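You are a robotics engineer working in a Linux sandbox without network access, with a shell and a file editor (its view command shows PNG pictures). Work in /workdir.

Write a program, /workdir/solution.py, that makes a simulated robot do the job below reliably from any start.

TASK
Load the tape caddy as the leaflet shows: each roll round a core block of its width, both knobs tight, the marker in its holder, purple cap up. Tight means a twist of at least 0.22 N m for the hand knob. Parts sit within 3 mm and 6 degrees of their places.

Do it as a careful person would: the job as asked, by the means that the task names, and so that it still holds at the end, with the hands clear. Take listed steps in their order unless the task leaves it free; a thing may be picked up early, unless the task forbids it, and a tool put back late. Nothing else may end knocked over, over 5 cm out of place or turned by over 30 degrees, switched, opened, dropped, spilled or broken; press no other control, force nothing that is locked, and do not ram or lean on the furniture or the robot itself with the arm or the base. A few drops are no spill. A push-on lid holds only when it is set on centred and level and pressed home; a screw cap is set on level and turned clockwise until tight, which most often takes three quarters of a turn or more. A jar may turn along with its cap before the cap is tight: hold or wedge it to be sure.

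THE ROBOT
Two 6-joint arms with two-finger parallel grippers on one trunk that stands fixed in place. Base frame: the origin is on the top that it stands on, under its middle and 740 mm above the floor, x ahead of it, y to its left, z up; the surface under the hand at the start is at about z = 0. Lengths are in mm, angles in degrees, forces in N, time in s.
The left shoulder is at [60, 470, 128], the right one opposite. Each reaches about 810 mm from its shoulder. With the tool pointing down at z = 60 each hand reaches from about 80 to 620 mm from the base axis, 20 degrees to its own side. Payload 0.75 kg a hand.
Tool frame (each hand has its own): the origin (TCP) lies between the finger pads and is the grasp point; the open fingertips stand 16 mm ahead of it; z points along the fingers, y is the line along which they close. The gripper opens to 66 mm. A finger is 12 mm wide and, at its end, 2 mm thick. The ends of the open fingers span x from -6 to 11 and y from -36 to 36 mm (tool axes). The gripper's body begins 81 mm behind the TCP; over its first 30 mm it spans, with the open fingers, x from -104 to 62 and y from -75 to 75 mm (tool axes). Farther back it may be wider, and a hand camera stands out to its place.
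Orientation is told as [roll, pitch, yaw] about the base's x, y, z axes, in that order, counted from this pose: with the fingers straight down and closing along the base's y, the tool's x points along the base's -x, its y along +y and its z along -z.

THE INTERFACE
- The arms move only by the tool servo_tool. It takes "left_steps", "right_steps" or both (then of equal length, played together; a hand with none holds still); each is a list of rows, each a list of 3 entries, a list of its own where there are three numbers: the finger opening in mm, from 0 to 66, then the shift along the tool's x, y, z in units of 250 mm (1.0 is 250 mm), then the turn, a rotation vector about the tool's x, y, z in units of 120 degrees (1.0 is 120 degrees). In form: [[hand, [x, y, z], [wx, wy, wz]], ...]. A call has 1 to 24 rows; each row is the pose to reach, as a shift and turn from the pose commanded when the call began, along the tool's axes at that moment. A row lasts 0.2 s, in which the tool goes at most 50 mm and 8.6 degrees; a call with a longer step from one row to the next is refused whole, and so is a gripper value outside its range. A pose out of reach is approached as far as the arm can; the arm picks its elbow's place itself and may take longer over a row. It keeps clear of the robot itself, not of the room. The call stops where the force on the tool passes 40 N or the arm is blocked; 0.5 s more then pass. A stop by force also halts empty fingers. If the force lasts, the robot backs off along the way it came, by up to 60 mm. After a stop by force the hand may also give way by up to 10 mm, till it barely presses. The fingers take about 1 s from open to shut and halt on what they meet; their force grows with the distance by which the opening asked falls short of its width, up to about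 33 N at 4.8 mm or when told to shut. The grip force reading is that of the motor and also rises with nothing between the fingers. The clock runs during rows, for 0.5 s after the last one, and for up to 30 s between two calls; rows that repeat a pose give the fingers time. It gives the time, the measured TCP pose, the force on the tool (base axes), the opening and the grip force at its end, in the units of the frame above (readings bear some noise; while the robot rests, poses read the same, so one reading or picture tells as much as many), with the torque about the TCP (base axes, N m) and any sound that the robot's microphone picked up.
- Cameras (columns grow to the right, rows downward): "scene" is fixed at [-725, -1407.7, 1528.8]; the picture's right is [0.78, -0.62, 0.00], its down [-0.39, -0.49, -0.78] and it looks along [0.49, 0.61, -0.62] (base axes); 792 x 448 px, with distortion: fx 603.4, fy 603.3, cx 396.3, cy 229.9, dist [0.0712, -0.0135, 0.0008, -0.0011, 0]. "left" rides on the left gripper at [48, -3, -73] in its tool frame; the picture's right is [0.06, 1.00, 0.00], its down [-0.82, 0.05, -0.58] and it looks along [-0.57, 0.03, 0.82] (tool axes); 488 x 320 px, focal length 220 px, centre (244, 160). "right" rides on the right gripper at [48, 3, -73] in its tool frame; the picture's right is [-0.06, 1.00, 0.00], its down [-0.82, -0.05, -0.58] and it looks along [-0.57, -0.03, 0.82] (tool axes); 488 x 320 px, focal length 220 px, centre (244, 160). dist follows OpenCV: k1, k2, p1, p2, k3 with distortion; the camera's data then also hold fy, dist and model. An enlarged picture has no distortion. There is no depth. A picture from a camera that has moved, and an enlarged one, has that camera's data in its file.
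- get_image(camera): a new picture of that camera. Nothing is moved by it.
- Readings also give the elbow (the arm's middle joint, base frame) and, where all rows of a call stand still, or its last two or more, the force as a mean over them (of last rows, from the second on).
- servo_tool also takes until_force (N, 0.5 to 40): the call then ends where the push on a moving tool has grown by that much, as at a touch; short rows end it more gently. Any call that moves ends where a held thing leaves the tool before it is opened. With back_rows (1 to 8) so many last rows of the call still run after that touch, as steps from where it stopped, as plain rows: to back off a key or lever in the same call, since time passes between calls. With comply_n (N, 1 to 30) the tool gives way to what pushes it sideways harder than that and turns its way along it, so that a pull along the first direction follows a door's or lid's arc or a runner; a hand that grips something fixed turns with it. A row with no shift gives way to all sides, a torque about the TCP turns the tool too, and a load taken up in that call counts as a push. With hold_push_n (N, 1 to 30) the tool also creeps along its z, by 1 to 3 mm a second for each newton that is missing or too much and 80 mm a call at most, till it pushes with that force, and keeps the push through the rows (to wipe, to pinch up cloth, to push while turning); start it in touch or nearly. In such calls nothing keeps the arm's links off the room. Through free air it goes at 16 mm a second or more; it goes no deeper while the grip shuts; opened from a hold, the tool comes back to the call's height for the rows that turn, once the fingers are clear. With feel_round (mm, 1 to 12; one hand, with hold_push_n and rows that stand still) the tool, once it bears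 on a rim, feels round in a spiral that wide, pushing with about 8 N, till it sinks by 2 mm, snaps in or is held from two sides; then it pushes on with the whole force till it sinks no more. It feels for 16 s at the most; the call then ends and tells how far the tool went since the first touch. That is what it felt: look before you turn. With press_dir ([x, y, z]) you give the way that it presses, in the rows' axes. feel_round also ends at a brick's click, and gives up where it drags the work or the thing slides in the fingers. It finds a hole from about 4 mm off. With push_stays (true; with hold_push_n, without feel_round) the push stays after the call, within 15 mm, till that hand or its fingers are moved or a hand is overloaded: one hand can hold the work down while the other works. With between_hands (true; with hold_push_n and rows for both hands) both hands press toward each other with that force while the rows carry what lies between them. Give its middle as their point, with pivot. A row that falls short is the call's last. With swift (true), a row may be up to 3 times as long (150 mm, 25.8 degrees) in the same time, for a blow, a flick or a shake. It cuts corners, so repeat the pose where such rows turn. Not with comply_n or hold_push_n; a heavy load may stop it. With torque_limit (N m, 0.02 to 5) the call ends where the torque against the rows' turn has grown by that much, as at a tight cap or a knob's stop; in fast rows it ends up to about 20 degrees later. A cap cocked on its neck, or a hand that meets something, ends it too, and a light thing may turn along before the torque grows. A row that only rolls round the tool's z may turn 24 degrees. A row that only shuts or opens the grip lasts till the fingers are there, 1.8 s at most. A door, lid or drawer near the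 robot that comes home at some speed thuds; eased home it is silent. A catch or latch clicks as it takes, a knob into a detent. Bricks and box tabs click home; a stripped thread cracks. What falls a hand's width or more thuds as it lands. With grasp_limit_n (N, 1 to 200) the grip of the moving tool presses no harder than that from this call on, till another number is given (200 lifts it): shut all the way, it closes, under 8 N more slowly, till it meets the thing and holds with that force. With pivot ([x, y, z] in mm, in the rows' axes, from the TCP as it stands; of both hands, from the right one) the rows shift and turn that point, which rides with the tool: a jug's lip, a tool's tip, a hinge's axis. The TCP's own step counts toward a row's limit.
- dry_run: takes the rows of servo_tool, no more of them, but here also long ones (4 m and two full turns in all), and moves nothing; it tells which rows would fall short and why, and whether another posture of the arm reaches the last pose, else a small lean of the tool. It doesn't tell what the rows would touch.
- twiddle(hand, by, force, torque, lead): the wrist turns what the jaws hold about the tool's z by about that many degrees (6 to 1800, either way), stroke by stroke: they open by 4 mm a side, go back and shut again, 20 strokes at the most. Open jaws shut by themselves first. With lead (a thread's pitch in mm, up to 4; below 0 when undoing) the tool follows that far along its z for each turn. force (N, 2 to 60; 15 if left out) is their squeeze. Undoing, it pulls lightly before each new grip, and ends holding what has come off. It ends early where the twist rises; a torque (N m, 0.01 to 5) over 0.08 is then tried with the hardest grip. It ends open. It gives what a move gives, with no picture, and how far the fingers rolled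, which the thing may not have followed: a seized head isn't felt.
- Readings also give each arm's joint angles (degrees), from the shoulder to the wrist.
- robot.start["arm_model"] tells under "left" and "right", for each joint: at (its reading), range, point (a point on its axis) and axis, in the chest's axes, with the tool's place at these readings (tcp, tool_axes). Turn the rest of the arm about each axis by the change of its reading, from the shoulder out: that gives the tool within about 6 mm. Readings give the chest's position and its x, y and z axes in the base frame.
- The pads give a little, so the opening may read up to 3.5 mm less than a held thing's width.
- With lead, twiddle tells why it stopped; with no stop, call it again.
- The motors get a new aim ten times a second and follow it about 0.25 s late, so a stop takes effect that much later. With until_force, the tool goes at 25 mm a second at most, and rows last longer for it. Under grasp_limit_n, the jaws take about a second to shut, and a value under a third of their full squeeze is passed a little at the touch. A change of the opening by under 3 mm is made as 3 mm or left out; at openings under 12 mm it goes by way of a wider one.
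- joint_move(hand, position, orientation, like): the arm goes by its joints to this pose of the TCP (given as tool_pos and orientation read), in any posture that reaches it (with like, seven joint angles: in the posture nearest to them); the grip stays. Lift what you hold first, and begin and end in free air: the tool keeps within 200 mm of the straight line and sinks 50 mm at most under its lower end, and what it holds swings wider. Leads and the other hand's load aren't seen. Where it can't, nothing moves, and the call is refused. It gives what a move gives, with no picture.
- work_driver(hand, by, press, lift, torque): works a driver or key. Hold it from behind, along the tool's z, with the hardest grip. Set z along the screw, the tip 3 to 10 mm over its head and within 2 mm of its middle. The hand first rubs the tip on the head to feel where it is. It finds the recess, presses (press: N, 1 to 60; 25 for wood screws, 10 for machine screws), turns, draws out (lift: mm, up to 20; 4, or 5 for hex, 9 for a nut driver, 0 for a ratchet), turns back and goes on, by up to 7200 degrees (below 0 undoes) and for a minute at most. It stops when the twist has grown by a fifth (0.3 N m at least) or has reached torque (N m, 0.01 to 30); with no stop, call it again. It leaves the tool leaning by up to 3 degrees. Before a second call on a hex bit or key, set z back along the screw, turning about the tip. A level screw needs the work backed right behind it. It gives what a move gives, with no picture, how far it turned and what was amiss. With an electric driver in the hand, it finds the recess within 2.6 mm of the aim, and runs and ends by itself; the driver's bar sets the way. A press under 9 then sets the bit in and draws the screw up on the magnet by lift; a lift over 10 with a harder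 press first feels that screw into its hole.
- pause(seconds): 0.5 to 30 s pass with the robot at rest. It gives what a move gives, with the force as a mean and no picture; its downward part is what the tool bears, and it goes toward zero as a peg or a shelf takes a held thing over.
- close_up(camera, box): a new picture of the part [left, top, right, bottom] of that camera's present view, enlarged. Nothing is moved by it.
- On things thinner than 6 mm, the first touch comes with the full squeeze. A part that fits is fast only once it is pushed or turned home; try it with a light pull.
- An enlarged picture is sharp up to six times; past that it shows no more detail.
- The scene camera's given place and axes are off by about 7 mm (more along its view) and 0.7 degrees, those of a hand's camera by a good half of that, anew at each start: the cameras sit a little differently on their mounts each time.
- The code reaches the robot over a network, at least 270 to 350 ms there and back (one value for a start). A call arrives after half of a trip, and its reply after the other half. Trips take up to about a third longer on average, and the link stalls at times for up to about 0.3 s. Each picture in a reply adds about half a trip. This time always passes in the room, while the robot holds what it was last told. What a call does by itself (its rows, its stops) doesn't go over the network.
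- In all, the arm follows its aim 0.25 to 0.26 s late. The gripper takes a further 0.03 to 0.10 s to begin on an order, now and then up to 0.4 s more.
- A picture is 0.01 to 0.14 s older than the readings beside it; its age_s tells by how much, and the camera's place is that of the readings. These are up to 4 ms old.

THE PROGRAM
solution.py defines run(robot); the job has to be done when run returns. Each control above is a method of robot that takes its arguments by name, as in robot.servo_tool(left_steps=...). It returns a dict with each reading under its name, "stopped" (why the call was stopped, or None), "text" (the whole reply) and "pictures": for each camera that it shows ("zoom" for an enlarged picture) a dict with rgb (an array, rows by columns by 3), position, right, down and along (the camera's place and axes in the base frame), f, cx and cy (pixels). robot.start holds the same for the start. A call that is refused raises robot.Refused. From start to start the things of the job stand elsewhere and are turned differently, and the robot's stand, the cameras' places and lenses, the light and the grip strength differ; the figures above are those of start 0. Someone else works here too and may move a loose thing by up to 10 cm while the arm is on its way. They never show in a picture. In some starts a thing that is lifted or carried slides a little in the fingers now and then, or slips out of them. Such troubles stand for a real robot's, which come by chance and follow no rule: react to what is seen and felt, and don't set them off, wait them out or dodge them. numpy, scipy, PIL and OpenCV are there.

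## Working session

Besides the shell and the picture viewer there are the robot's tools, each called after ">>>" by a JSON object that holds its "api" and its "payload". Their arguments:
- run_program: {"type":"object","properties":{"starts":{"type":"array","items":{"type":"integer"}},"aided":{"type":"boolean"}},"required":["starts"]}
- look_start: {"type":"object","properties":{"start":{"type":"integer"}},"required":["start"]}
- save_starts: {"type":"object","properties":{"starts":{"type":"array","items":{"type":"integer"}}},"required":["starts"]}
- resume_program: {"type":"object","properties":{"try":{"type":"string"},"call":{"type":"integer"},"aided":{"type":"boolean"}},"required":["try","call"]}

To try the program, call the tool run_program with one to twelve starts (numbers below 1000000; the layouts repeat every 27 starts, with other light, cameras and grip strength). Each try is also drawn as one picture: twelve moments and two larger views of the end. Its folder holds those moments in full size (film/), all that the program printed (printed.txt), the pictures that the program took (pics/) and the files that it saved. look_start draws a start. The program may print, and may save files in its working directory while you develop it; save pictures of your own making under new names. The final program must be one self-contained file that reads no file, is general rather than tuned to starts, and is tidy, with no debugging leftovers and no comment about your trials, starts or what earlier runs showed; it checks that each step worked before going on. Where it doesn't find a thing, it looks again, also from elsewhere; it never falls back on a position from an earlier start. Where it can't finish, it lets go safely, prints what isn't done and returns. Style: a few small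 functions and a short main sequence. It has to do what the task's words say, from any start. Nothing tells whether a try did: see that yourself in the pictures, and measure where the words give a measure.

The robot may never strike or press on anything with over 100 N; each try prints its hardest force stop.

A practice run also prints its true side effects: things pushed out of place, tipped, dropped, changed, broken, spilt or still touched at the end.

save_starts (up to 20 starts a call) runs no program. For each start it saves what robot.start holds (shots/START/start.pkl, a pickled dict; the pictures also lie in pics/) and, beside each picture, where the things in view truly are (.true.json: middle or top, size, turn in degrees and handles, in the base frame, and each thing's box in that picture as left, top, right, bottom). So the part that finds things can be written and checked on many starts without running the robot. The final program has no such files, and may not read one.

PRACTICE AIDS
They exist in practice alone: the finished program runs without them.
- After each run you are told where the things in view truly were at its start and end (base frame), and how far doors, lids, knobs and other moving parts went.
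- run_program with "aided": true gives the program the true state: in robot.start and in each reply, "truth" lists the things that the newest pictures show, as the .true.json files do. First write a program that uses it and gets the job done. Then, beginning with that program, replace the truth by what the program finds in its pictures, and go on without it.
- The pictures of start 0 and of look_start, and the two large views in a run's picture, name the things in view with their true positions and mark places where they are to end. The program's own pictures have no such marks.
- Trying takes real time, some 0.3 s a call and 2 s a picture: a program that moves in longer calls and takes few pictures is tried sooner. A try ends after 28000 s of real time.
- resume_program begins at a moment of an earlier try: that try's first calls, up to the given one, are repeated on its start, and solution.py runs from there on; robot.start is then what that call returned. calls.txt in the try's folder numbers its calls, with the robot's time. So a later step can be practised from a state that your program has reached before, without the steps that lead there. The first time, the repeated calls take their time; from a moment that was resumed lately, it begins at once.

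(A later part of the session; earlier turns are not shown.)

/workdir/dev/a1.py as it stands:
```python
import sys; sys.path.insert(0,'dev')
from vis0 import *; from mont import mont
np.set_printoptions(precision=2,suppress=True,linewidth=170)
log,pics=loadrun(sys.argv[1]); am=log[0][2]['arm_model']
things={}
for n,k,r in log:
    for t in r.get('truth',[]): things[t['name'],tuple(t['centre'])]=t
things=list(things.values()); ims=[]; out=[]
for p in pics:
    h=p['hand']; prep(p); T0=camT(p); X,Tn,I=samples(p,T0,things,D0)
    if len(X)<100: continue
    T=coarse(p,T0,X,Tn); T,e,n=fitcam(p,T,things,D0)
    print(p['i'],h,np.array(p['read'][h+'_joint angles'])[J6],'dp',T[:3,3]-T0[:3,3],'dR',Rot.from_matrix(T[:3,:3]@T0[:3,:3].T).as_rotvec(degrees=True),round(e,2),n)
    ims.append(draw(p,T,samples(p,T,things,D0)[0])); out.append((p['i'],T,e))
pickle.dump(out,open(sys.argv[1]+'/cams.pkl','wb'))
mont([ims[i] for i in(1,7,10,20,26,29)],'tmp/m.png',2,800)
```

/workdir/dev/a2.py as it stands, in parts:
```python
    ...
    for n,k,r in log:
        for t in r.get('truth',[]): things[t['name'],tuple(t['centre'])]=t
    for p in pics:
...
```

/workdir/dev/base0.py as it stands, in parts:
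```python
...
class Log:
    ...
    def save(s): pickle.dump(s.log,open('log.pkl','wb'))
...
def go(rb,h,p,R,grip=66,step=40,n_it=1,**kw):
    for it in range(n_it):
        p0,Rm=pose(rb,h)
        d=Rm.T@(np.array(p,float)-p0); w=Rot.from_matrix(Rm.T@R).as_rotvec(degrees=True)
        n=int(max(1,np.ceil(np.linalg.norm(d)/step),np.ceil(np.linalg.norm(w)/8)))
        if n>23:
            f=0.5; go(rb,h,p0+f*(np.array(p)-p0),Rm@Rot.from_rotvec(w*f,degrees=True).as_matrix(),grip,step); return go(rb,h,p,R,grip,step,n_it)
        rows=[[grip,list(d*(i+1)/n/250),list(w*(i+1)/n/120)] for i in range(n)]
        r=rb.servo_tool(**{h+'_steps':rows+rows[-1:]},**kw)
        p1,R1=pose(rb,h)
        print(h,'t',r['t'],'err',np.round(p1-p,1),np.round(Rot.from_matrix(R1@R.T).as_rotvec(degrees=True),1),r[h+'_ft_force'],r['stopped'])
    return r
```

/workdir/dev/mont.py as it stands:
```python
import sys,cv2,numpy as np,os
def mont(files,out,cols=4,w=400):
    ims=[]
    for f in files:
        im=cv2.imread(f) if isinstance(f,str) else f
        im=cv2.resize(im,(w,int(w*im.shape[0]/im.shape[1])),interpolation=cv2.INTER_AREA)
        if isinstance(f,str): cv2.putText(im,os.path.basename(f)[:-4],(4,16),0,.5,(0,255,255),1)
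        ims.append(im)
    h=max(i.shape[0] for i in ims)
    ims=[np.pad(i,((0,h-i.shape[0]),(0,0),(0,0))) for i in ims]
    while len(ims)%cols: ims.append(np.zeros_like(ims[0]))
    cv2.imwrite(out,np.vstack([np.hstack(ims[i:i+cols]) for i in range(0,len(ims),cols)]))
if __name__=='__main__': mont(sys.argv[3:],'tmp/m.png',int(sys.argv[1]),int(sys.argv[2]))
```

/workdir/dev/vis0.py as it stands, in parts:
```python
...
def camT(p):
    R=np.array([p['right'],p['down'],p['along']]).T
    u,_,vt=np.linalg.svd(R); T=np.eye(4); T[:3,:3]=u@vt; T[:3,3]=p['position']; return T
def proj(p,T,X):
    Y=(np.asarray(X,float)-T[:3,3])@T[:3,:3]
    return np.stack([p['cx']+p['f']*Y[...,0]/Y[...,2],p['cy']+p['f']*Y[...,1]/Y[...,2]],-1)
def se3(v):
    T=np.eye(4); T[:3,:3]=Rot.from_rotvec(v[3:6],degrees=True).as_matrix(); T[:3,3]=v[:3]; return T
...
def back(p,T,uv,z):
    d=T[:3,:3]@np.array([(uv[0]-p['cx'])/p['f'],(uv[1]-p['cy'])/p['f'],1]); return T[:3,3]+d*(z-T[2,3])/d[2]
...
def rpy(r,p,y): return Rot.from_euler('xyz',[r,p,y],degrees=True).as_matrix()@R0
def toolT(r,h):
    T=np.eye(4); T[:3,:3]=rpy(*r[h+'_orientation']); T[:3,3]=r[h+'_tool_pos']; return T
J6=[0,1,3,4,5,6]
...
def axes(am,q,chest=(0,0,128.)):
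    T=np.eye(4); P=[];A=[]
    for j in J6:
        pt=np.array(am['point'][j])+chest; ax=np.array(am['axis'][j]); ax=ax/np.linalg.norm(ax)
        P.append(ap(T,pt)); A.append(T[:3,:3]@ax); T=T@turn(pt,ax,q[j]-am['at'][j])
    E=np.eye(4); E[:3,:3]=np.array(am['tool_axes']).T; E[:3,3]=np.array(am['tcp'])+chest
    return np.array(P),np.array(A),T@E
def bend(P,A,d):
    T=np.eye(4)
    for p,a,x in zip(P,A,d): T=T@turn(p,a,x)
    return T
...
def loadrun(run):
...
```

View /workdir/tmp/m.png

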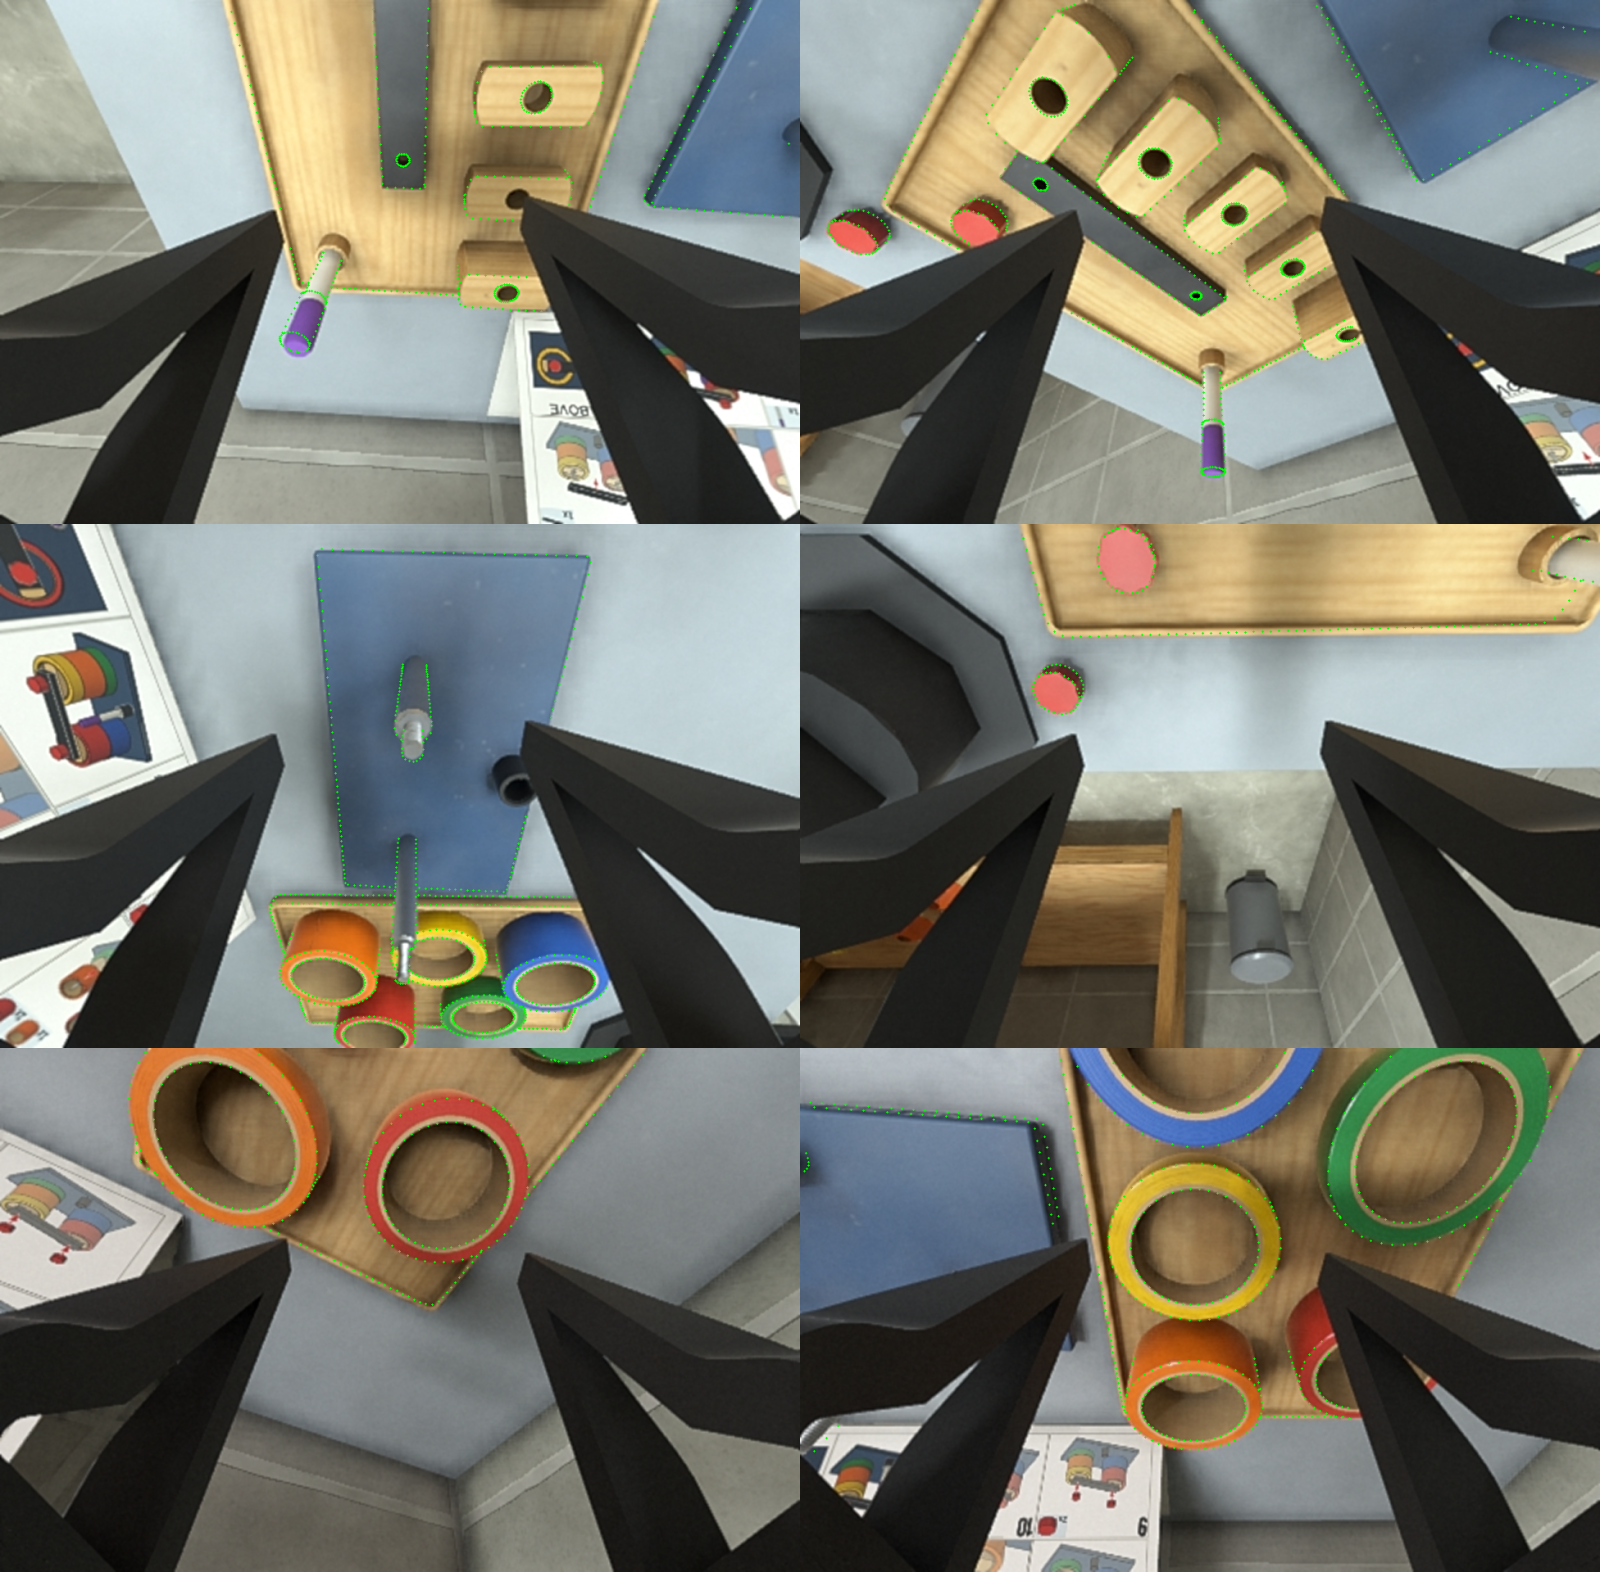

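```bash
cd /workdir; python3 - <<'EOF'
import pickle
log=pickle.load(open('runs/005_start0/log.pkl','rb'))
print({(t['name'],tuple(t['centre']),tuple(t['size'])) for n,k,r in log for t in r.get('truth',[]) if not any(k in t['name'] for k in ('tape','block','tray','yoke','caddy base'))})
EOF
sed -i "s/things\[t\['name'\],tuple(t\['centre'\])\]=t/things.update({(t['name'],tuple(t['centre'])):t} if t['centre'][2]>0 else {})/" dev/a1.py dev/a2.py
python3 dev/a1.py runs/005_start0 >/dev/null; time python3 dev/a2.py runs/004_start0 runs/005_start0 runs/005_start4
cat > dev/a3.py <<'EOF'
import sys; sys.path.insert(0,'dev')
from vis0 import *
np.set_printoptions(precision=2,suppress=True,linewidth=170)
P=pickle.load(open('tmp/poses.pkl','rb'))
def lg(T): return np.r_[T[:3,3],Rot.from_matrix(T[:3,:3]).as_rotvec(degrees=True)]
for st in('start0','start4'):
  for h in('right','left'):
    Q=[p for p in P if p['hand']==h and p['run'].endswith(st) and np.sqrt(np.diag(np.linalg.inv(p['info']))[:3].max())<1.2]
    for p in Q:
        p['PA']=axes(p['am'][h],p['read'][h+'_joint angles'])[:2]; p['L']=np.linalg.cholesky(np.linalg.inv(np.linalg.inv(p['info'])*4+np.diag([.3]*3+[.03]*3)**2)).T
        Pt,A=p['PA']; tcp=np.array(p['read'][h+'_tool_pos']); ms=[(.8,(Pt[1]+Pt[2])/2,2),(.9,(Pt[2]+Pt[4])/2,4),(1.,(Pt[4]+tcp)/2,6)]
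        p['tau']=np.array([sum(np.cross(c-Pt[j],[0,0,-9.81*m])@A[j]/1000 for m,c,n in ms if j<n) for j in range(6)])
    for mode in(0,1):
        def err(v): return np.array([lg(np.linalg.inv(p['T'])@bend(*p['PA'],v[:6]+mode*np.r_[0,v[12:14],0,0,0]*p['tau'])@camT(p)@se3(v[6:12])) for p in Q])
        f=lambda v:np.r_[np.ravel([p['L']@e for p,e in zip(Q,err(v))]),v[:6]/3,v[6:9]/3,v[9:12]/.4,v[12:]/2]
        s=least_squares(f,np.zeros(14),loss='soft_l1'); e=err(s.x); print(st,h,len(Q),s.x,'\n   rms',np.sqrt((e**2).mean(0)),'cost',round(s.cost,1))
    if st=='start0' and h=='right':
        for p in Q[::2]:
            g=lambda d:np.r_[p['L']@lg(np.linalg.inv(p['T'])@bend(*p['PA'],d)@camT(p)@se3(s.x[6:12])),(d-s.x[:6])/3]
            print(np.array(p['read'][h+'_joint angles'])[J6],least_squares(g,s.x[:6]).x,p['tau'][1:3])
EOF
python3 dev/a3.py
```

```text
{('chalk marker', (508.0, -380.0, 65.0), (20.0, 20.0, 118.0)), ('hand knob', (152.0, -330.0, 11.0), (34.0, 34.0, 21.0)), ('caddy leaflet', (681.0, 8.0, 133.0), (420.0, 193.0, 265.0)), ('hand knob', (155.0, -257.0, 11.0), (34.0, 34.0, 21.0))}Traceback (most recent call last):
  File "/workdir/dev/a1.py", line 10, in <module>
    h=p['hand']; prep(p); T0=camT(p); X,Tn,I=samples(p,T0,things,D0)
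                                             ~~~~~~~^^^^^^^^^^^^^^^^
  File "/workdir/dev/vis0.py", line 118, in samples
    world=[(thingT(t),)+shape(t['name'],t['size'],D) for t in things]; X=[];Tn=[];I=[]
           ~~~~~~~~~~~~^~~~~~~~~~~~~~~~~~~~~~~~~~~~~
TypeError: can only concatenate tuple (not "NoneType") to tuple
Traceback (most recent call last):
  File "/workdir/dev/a2.py", line 21, in <module>
    log,pics=loadrun(run); cams={i:T for i,T,e in pickle.load(open(run+'/cams.pkl','rb'))}
                                                              ~~~~^^^^^^^^^^^^^^^^^^^^^^
FileNotFoundError: [Errno 2] No such file or directory: 'runs/005_start0/cams.pkl'

real	0m1.031s
user	0m1.176s
sys	0m0.075s
Traceback (most recent call last):
  File "/workdir/dev/a3.py", line 4, in <module>
    P=pickle.load(open('tmp/poses.pkl','rb'))
                  ~~~~^^^^^^^^^^^^^^^^^^^^^^
FileNotFoundError: [Errno 2] No such file or directory: 'tmp/poses.pkl'
```

```bash
cd /workdir; sed -i "s/if t\['centre'\]\[2\]>0 else/if 'leaflet' not in t['name'] else/" dev/a1.py dev/a2.py
python3 dev/a1.py runs/005_start0 >/dev/null; time python3 dev/a2.py runs/004_start0 runs/005_start0 runs/005_start4; python3 dev/a3.py
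```

```text
0.5356757455097583
0.41411346771789337
0.38200751952631423
0.3565790212986213
0.3436569202700111
{'plate': 15.06, 'rodx': 75.09, 'rody': 18.32, 'sh': 117.79, 'hx': -0.06, 'hy': -58.15, 'hr': 12.88, 'hz': 42.99, 'bh': 7.72, 'bw': 16.78, 'bR': 36.34, 'ri': 37.73, 'yh': 4.2, 'yx': 75.13, 'trayz': 13.8, 'rodz': 140.32, 'px': 139.46, 'py': 79.61, 'tx': 124.24, 'ty': 178.52, 'yl': 96.8, 'yw': 16.0, 'dro': -0.23, 'rr': 7.8, 'ox': 0.0, 'oy': 0.0, 'dbz': -1.54, 'drz': -1.62, 'dyz': -1.28}
start0 right 40 [-0.4   1.09 -0.64 -0.14  1.59 -2.48 -4.35  2.63 -4.74 -0.18 -0.06 -0.05  0.    0.  ] 
   rms [1.85 2.18 1.5  0.49 0.29 0.19] cost 272.0
start0 right 40 [-0.36  1.74 -0.59 -0.19  1.78 -2.45 -4.79  2.44 -5.16 -0.24  0.01 -0.01 -0.05 -0.09] 
   rms [1.7  2.21 1.48 0.5  0.28 0.19] cost 254.8
[ 41.5 -18.3  95.3   0.  102.9  41.7] [ 0.24  1.74 -1.08 -0.51  1.86 -2.  ] [3.31 4.16]
[ 23.4  14.4  64.9   0.  101.2  23.4] [ 0.9   0.32  0.17 -1.04  0.85 -1.41] [7.17 4.18]
[ 22.5  -8.7 104.9   0.   83.6 112.3] [-0.43  0.93 -0.69  0.1   1.35 -2.46] [4.55 4.24]
[48.3  1.  84.8 -0.1 94.8  3.3] [-0.28  1.19 -0.86 -0.3   1.92 -2.36] [5.71 4.25]
[49.9 30.1 52.7  0.  97.8 50. ] [-0.32  1.64 -1.75 -0.19  2.3  -2.37] [8.78 4.22]
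[ 49.9  29.3  53.    0.   97.4 -40.1] [-0.41  1.45 -1.22 -0.09  1.94 -2.6 ] [8.72 4.23]
[ 49.9  29.3  52.7   0.   97.7 140. ] [-0.11  0.99 -0.58 -0.55  1.45 -2.4 ] [8.72 4.23]
[69.1 18.  70.9  0.  91.1 69. ] [-0.6   0.77  0.09 -0.12  1.29 -2.76] [7.64 4.27]
[69.2 20.  83.7  0.  76.6  9. ] [-0.57  0.84  0.13 -0.21  1.15 -2.54] [7.72 4.14]
[ 26.1 -38.8 118.8   0.3  99.6  26.2] [-0.76  1.48 -0.38  0.09  1.08 -2.87] [1.01 4.21]
[28.  -0.1 95.3  0.  84.6 27.9] [ 0.15  0.82 -0.05 -0.51  0.77 -1.85] [5.59 4.25]
[ 28.3  16.8  78.8  -0.1  84.7 -16.4] [ 0.27  1.92 -2.13 -0.81  2.73 -1.7 ] [7.48 4.24]
[ 40.4   0.6 104.1  -0.5  75.4  41.6] [-0.31  1.05 -0.22 -0.38  0.99 -2.24] [5.54 4.12]
[48.1  2.  97.5  0.2 80.6 92.5] [-0.4   1.18 -0.46 -0.37  1.38 -2.4 ] [5.79 4.21]
[ 50.   31.   46.5   0.  102.8 -40. ] [-0.42  1.54 -1.33 -0.08  2.   -2.66] [8.8  4.16]
[ 48.8  36.   44.6   0.   99.4 -11.7] [-0.46  1.47 -1.45 -0.08  2.13 -2.6 ] [9.28 4.21]
[49.1 35.  45.5 -0.1 99.5 48.3] [-0.25  2.02 -2.09 -0.42  2.44 -2.33] [9.19 4.21]
[55.6 29.1 52.7 -0.1 97.6 11.1] [-0.43  1.11 -0.73 -0.17  1.72 -2.54] [8.7  4.23]
[ 67.   34.6  45.8   0.  100.4  66.7] [-0.37  0.86 -0.04 -0.3   1.28 -2.52] [9.14 4.19]
[ 34.4 -11.1 115.    1.3  75.5 -55.7] [ 0.21  1.85 -1.15 -0.69  1.82 -1.64] [4.17 4.15]
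start0 left 40 [ 0.35  0.38 -0.31 -1.4   0.5   0.73  2.34 -1.37  1.02  0.06  0.67  0.16  0.    0.  ] 
   rms [1.44 1.82 0.96 0.41 0.37 0.21] cost 160.9
start0 left 40 [ 0.36  1.07 -0.55 -1.42  0.64  0.81  2.89 -1.26  0.07 -0.03  0.55  0.16 -0.05 -0.01] 
   rms [1.29 2.09 0.97 0.46 0.35 0.19] cost 138.3
start4 right 23 [ 1.57  0.8  -0.26 -4.29  0.09 -1.06 -1.47 -0.74 -1.16 -0.22  0.11  0.1   0.    0.  ] 
   rms [2.68 3.11 2.07 0.64 0.55 0.33] cost 165.2
start4 right 23 [ 1.59  1.35  0.1  -4.31  0.24 -1.04 -1.66 -0.94 -1.5  -0.3   0.14  0.12 -0.04 -0.14] 
   rms [2.52 2.89 2.11 0.59 0.53 0.31] cost 154.8
start4 left 24 [ 0.39  0.06  0.44 -1.03 -0.84 -2.08 -2.71 -1.03 -5.42  0.17 -0.03  0.05  0.    0.  ] 
   rms [1.6  1.81 1.12 0.4  0.32 0.19] cost 89.2
start4 left 24 [ 0.39  0.05  0.89 -1.03 -0.83 -2.08 -2.71 -1.05 -5.38  0.17 -0.03  0.06  0.   -0.11] 
   rms [1.6  1.82 1.12 0.41 0.32 0.19] cost 89.1
real	1m17.053s
user	1m17.007s
sys	0m0.308s
```

```bash
cd /workdir
sed -i "s/        print(h,'t'/        if 0: print(h,'t'/" dev/base0.py
cat > dev/e3.py <<'EOF'
def zoom(rb,h,X,size):
    p=rb.get_image(camera=h)['pictures'][h]; d=np.array(X)-p['position']; z=d@p['along']; u=244+220*(d@p['right'])/z; v=160+220*(d@p['down'])/z; s=size*220/z/2
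    rb.close_up(camera=h,box=[max(0,u-s),max(0,v-s),min(488,u+s),min(320,v+s)])
def run(robot):
    rb=Log(robot)
    try:
        go(rb,'left',[300,330,280],rpy(0,0,0))
        go(rb,'right',[380,-80,200],rpy(0,0,90),n_it=2)
        rb.get_image(camera='right')
        for ax in range(6):
            for s in (3,3,3,3,-3,-3,-3,-3,-3,-3,3,3):
                v=np.zeros(6); v[ax]=s/250 if ax<3 else s/3/120
                rb.servo_tool(right_steps=[[66,list(v[:3]),list(v[3:])]]*2); rb.get_image(camera='right')
        go(rb,'right',[250,-80,130],rpy(0,0,0),n_it=1)
        go(rb,'left',[250,140,150],rpy(0,0,-90)@Rot.from_euler('y',-40,degrees=True).as_matrix(),n_it=1)
        rb.get_image(camera='left')
        go(rb,'right',[250,-80,130],rpy(0,0,90),n_it=1,grip=34)
        rb.get_image(camera='left')
        go(rb,'left',[300,330,280],rpy(0,0,0))
        go(rb,'right',[250,-80,200],rpy(0,0,0),n_it=1)
        go(rb,'right',[350,-75,180],rpy(0,-20,0),n_it=1); zoom(rb,'right',[396,-75,130],50)
        go(rb,'right',[280,-30,100],rpy(0,0,0),n_it=1); zoom(rb,'right',[320,0,40],60)
        go(rb,'right',[280,-235,110],rpy(0,0,0),n_it=1); zoom(rb,'right',[310,-235,50],70)
        go(rb,'right',[250,-310,90],rpy(0,0,0),n_it=1); zoom(rb,'right',[291,-313,20],50)
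        go(rb,'right',[440,-380,160],rpy(0,-10,0),n_it=1); zoom(rb,'right',[508,-380,80],140)
        go(rb,'right',[200,-257,150],rpy(0,0,0),n_it=1)
        go(rb,'right',[170,-257,70],rpy(0,0,0),n_it=1); zoom(rb,'right',[155,-257,15],60)
    finally: rb.save()
EOF
cat dev/base0.py dev/e3.py > solution.py
```

```text
(no output)
```

>>> {"api": "run_program", "payload": {"starts": [0], "aided": true}}

```text
start 0: the program ran to its end; ended at 162 s after 174 calls; force stops 0; side effects: none; picture: runs/006_start0/film.png
truly, at the start (base frame, mm): caddy base middle [378.0, 0.0, 72.0], turned -90.0 degrees; thick core block middle [382.0, -480.0, 25.0], turned 97.0 degrees; blue court tape middle [263.0, 240.0, 31.0], turned -90.0 degrees; thin core block middle [446.0, -235.0, 19.0], turned -90.0 degrees; green court tape middle [320.0, 360.0, 19.0], turned -90.0 degrees; thick core block middle [310.0, -235.0, 31.0], turned -90.0 degrees; red court tape middle [453.0, 360.0, 31.0], turned -90.0 degrees; thick core block middle [514.0, -235.0, 31.0], turned -90.0 degrees; orange court tape middle [493.0, 240.0, 31.0], turned -90.0 degrees; thin core block middle [378.0, -235.0, 19.0], turned -90.0 degrees; yellow court tape middle [378.0, 240.0, 19.0], turned -90.0 degrees; carrying yoke middle [366.0, -318.0, 13.0], turned -4.0 degrees; chalk marker middle [508.0, -380.0, 65.0], turned -90.0 degrees; hand knob middle [155.0, -257.0, 11.0], turned 79.0 degrees; parts tray middle [378.0, -300.0, 13.0], turned -90.0 degrees; parts tray middle [378.0, 300.0, 8.0], turned -90.0 degrees
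truly, at the end (base frame, mm): caddy base middle [378.0, 0.0, 72.0], turned -90.0 degrees; thick core block middle [382.0, -480.0, 25.0], turned 97.0 degrees; blue court tape middle [263.0, 240.0, 31.0], turned -90.0 degrees; thin core block middle [446.0, -235.0, 19.0], turned -90.0 degrees; green court tape middle [320.0, 360.0, 19.0], turned -90.0 degrees; thick core block middle [310.0, -235.0, 31.0], turned -90.0 degrees; red court tape middle [453.0, 360.0, 31.0], turned -90.0 degrees; thick core block middle [514.0, -235.0, 31.0], turned -90.0 degrees; orange court tape middle [493.0, 240.0, 31.0], turned -90.0 degrees; thin core block middle [378.0, -235.0, 19.0], turned -90.0 degrees; yellow court tape middle [378.0, 240.0, 19.0], turned -90.0 degrees; carrying yoke middle [366.0, -318.0, 13.0], turned -4.0 degrees; chalk marker middle [508.0, -380.0, 65.0], turned -90.0 degrees; hand knob middle [155.0, -257.0, 11.0], turned 79.0 degrees; hand knob middle [152.0, -330.0, 11.0], turned 163.0 degrees; parts tray middle [378.0, -300.0, 13.0], turned -90.0 degrees
```

```bash
cd /workdir; python3 dev/mont.py 3 520 $(ls runs/006_start0/pics/*_left.png | tail -n 2) $(ls runs/006_start0/pics/*zoom.png)
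cat > dev/a4.py <<'EOF'
import sys; sys.path.insert(0,'dev')
from vis0 import *
np.set_printoptions(precision=2,suppress=True,linewidth=190)
log,pics=loadrun('runs/006_start0'); pics=pics[:73]
# true image motion of a patch on the plate/holder vs predicted from readings
g=[cv2.GaussianBlur(cv2.cvtColor(p['rgb'],cv2.COLOR_RGB2GRAY),(0,0),.8) for p in pics]
p0=pics[0]; T0=camT(p0)
pts=np.float32([[[230,133]],[[295,150]],[[165,20]],[[325,15]]])
pts=cv2.goodFeaturesToTrack(g[0],1,.1,5,mask=np.pad(np.ones((50,50),np.uint8),((120,150),(270,168))))
print(pts); X=back(p0,T0,pts[0,0],40)
for k,p in enumerate(pics):
    u=cv2.calcOpticalFlowPyrLK(g[0],g[k],pts,None,winSize=(21,21),maxLevel=2)[0][0,0]
    q=np.array(p['read']['right_joint angles'])[J6]-np.array(p0['read']['right_joint angles'])[J6]
    print(k,(k-1)//12,toolT(p['read'],'right')[:3,3]-toolT(p0['read'],'right')[:3,3],'q',q,'px err',u-proj(p,camT(p),X),'F',p['read']['right_ft_force'])
EOF
python3 dev/a4.py | head -52
```

```text
[[[285. 141.]]]
0 -1 [0. 0. 0.] q [0. 0. 0. 0. 0. 0.] px err [0. 0.] F [-3.3, -3.7, -2.0]
1 0 [ 0.2 -1.  -3.5] q [-0.1  0.   0.7  0.  -0.2 -0.2] px err [-0.27  0.05] F [4.8, 4.2, 2.6]
2 0 [ 0.8 -3.1 -8.4] q [-0.3  0.   1.6  0.  -0.6 -0.4] px err [ 0.13 -0.44] F [6.9, 8.1, 2.9]
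3 0 [  1.5  -5.9 -12.1] q [-0.6 -0.3  2.7  0.  -1.1 -0.7] px err [-0.53 -0.16] F [7.6, 9.8, 2.8]
4 0 [  0.7  -8.7 -12.6] q [-0.7 -1.1  4.2  0.  -1.8 -0.8] px err [-0.72 -0.23] F [7.6, 9.3, 3.8]
5 0 [  0.7  -8.5 -10.3] q [-0.7 -1.1  3.9  0.  -1.6 -0.8] px err [ 0.02 -0.2 ] F [-1.0, -1.9, -3.1]
6 0 [ 1.3 -6.6 -3.7] q [-0.6 -1.1  2.6  0.  -1.1 -0.8] px err [-0.11 -0.15] F [-4.7, -5.7, -4.5]
7 0 [ 1.4 -4.1 -1.5] q [-0.4 -0.8  1.5  0.  -0.7 -0.6] px err [ 0.16 -0.17] F [-6.5, -7.9, -2.3]
8 0 [ 0.8 -0.3 -0.4] q [-0.1  0.   0.1  0.   0.  -0.3] px err [0.12 0.01] F [-6.6, -9.4, -4.2]
9 0 [ 0.8  3.2 -0.9] q [ 0.1  0.8 -1.3  0.   0.5 -0.1] px err [-0.19  0.37] F [-6.5, -7.5, -3.0]
10 0 [ 1.5  5.6 -1. ] q [ 0.3  1.6 -2.7  0.   1.1  0. ] px err [-0.6   0.55] F [-6.5, -7.8, -3.8]
11 0 [ 1.   5.4 -4.4] q [ 0.3  1.7 -2.   0.   0.8  0. ] px err [-0.06  0.28] F [5.4, 5.8, 3.5]
12 0 [ 1.8  3.6 -8.9] q [ 0.1  1.7 -1.2  0.   0.5 -0.1] px err [ 0.2  -0.22] F [6.7, 9.9, 3.1]
13 1 [  0.7   1.9 -12.6] q [ 0.1  1.4  0.   0.   0.  -0.1] px err [-0.24  0.34] F [8.3, 10.3, 3.9]
14 1 [ -2.6   1.7 -12.3] q [ 0.3  0.8  1.   0.  -0.4  0.1] px err [-0.34  0.18] F [8.0, 9.9, 3.0]
15 1 [ -5.4   1.7 -11.5] q [ 0.6  0.2  1.8  0.  -0.7  0.4] px err [-0.1   0.09] F [7.4, 10.6, 2.8]
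16 1 [ -7.7   2.4 -11.9] q [ 0.8 -0.1  2.4  0.  -1.   0.6] px err [ 0.49 -0.73] F [7.7, 10.4, 3.1]
17 1 [ -7.8   2.4 -11.9] q [ 0.8 -0.1  2.4  0.  -1.   0.6] px err [-0.1  -0.23] F [-0.2, 0.4, -3.2]
18 1 [-5.6  2.  -7.3] q [ 0.6 -0.1  1.6  0.  -0.6  0.5] px err [-0.19 -0.06] F [-3.5, -3.2, -3.3]
19 1 [-3.7  1.5 -4.6] q [ 0.4 -0.1  1.   0.  -0.4  0.3] px err [-0.26  0.14] F [-4.3, -5.7, -3.8]
20 1 [-0.4  0.8 -0.1] q [ 0.1  0.1 -0.1  0.   0.1 -0.1] px err [0.18 0.01] F [-6.8, -8.2, -3.6]
21 1 [ 2.1  1.2 -0.8] q [-0.1  0.6 -1.   0.   0.4 -0.3] px err [-0.63  0.51] F [-6.9, -8.8, -3.9]
22 1 [ 5.7  0.7 -1.3] q [-0.5  1.2 -1.9  0.   0.7 -0.6] px err [-0.31  0.3 ] F [-7.3, -8.6, -4.0]
23 1 [ 5.7  0.7 -1.8] q [-0.5  1.2 -1.8  0.   0.7 -0.6] px err [-1.05  1.  ] F [2.6, 3.2, 1.7]
24 1 [ 2.7  1.8 -5.6] q [-0.1  1.3 -1.1  0.   0.4 -0.4] px err [-0.24  0.04] F [5.9, 6.7, 3.4]
25 2 [  2.    2.  -11.2] q [ 0.   1.3 -0.1  0.  -0.2 -0.3] px err [ 0.21 -0.05] F [6.5, 7.2, 2.7]
26 2 [  1.8   2.  -17.8] q [ 0.   1.3  1.1  0.  -1.2 -0.3] px err [ 0.35 -0.3 ] F [8.8, 10.0, 2.5]
27 2 [  2.1   2.6 -20.9] q [ 0.   1.3  1.7  0.  -1.8 -0.3] px err [-0.49  0.63] F [7.8, 9.0, 2.3]
28 2 [  1.8   2.2 -24.3] q [ 0.   1.2  2.5  0.  -2.3 -0.3] px err [-0.05  0.07] F [8.0, 10.6, 3.4]
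29 2 [  1.4   1.7 -24.3] q [ 0.   1.2  2.5  0.  -2.2 -0.3] px err [ 0.36 -0.33] F [4.6, 5.0, -1.6]
30 2 [  1.2   1.  -21.7] q [ 0.   1.2  2.1  0.  -1.7 -0.3] px err [ 0.19 -0.32] F [0.5, 0.9, -2.8]
31 2 [  1.    0.8 -17.8] q [ 0.   1.2  1.3  0.  -1.  -0.3] px err [-0.07 -0.22] F [0.7, -0.1, -3.5]
32 2 [  0.7   0.8 -12.6] q [-0.1  1.2  0.4  0.  -0.2 -0.3] px err [-0.77  0.61] F [-0.4, -1.1, -3.6]
33 2 [ 1.2  1.  -7.8] q [-0.1  1.1 -0.5  0.   0.5 -0.3] px err [-0.39  0.14] F [-1.2, -1.3, -3.0]
34 2 [ 0.8  0.6 -3.7] q [-0.1  1.1 -1.3  0.   1.2 -0.3] px err [ 0.1  -0.32] F [-2.3, -3.0, -3.4]
35 2 [ 1.2  1.2 -5.6] q [-0.1  1.2 -1.   0.   0.7 -0.3] px err [ 0.54 -0.59] F [7.8, 8.0, 3.9]
36 2 [ 1.5  1.4 -9.8] q [-0.1  1.2 -0.1  0.   0.  -0.3] px err [-0.14  0.37] F [6.4, 8.2, 2.8]
37 3 [  3.    1.  -12.9] q [ 0.   1.   0.7 -0.6 -0.9 -0.2] px err [-0.4   0.03] F [8.8, 10.1, 3.9]
38 3 [  2.9   2.4 -12. ] q [ 0.5  0.6  1.2 -1.5 -1.6  0. ] px err [-0.66  0.65] F [8.4, 10.7, 3.6]
39 3 [  2.5   2.4 -12. ] q [ 0.7 -0.1  2.5 -1.9 -2.9  0. ] px err [-0.39  0.97] F [7.9, 9.2, 3.5]
40 3 [  2.6   2.1 -11.9] q [ 1.  -0.8  3.6 -2.8 -3.9  0.7] px err [0.27 0.5 ] F [8.4, 9.7, 2.6]
41 3 [  1.4   2.6 -12. ] q [ 1.  -0.8  3.6 -2.4 -3.9  0.7] px err [-0.16  0.79] F [1.3, 2.8, -1.5]
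42 3 [ 0.9  0.8 -6.4] q [ 0.5 -0.8  2.5 -1.5 -2.5  0.5] px err [-0.31  0.4 ] F [-3.4, -4.9, -3.8]
43 3 [-0.4  0.1 -1.2] q [ 0.4 -0.8  1.6 -0.9 -1.4  0.4] px err [-0.13  0.25] F [-6.5, -7.7, -4.0]
44 3 [-0.2  0.9 -0.2] q [ 0.  -0.1  0.1  0.  -0.2  0.3] px err [ 0.22 -0.01] F [-7.4, -8.1, -3.5]
45 3 [ 0.9  0.9 -1.1] q [-0.3  1.  -1.6  0.7  1.3 -0.3] px err [ 0.12 -0.06] F [-8.0, -7.9, -3.8]
46 3 [ 0.6  0.5 -1. ] q [-0.6  1.4 -2.2  1.5  2.1 -0.4] px err [ 0.11 -0.4 ] F [-6.8, -7.5, -3.6]
47 3 [ 2.   0.8 -4.2] q [-0.6  1.5 -1.7  1.2  1.4 -0.4] px err [-0.07 -0.28] F [3.5, 3.1, 1.4]
48 3 [  3.1   1.5 -10.2] q [-0.3  1.5 -0.7  0.3  0.3 -0.3] px err [ 0.01 -0.14] F [7.3, 7.8, 2.8]
49 4 [ 1.4  0.3 -8.8] q [ 0.   1.5 -0.9 -0.3  0.9 -0.2] px err [-0.33  0.1 ] F [-1.0, -2.9, -2.7]
50 4 [ 1.   0.  -1.1] q [ 0.2  1.5 -2.4 -0.9  2.3 -0.1] px err [-0.06 -0.13] F [-6.0, -8.0, -4.0]
```

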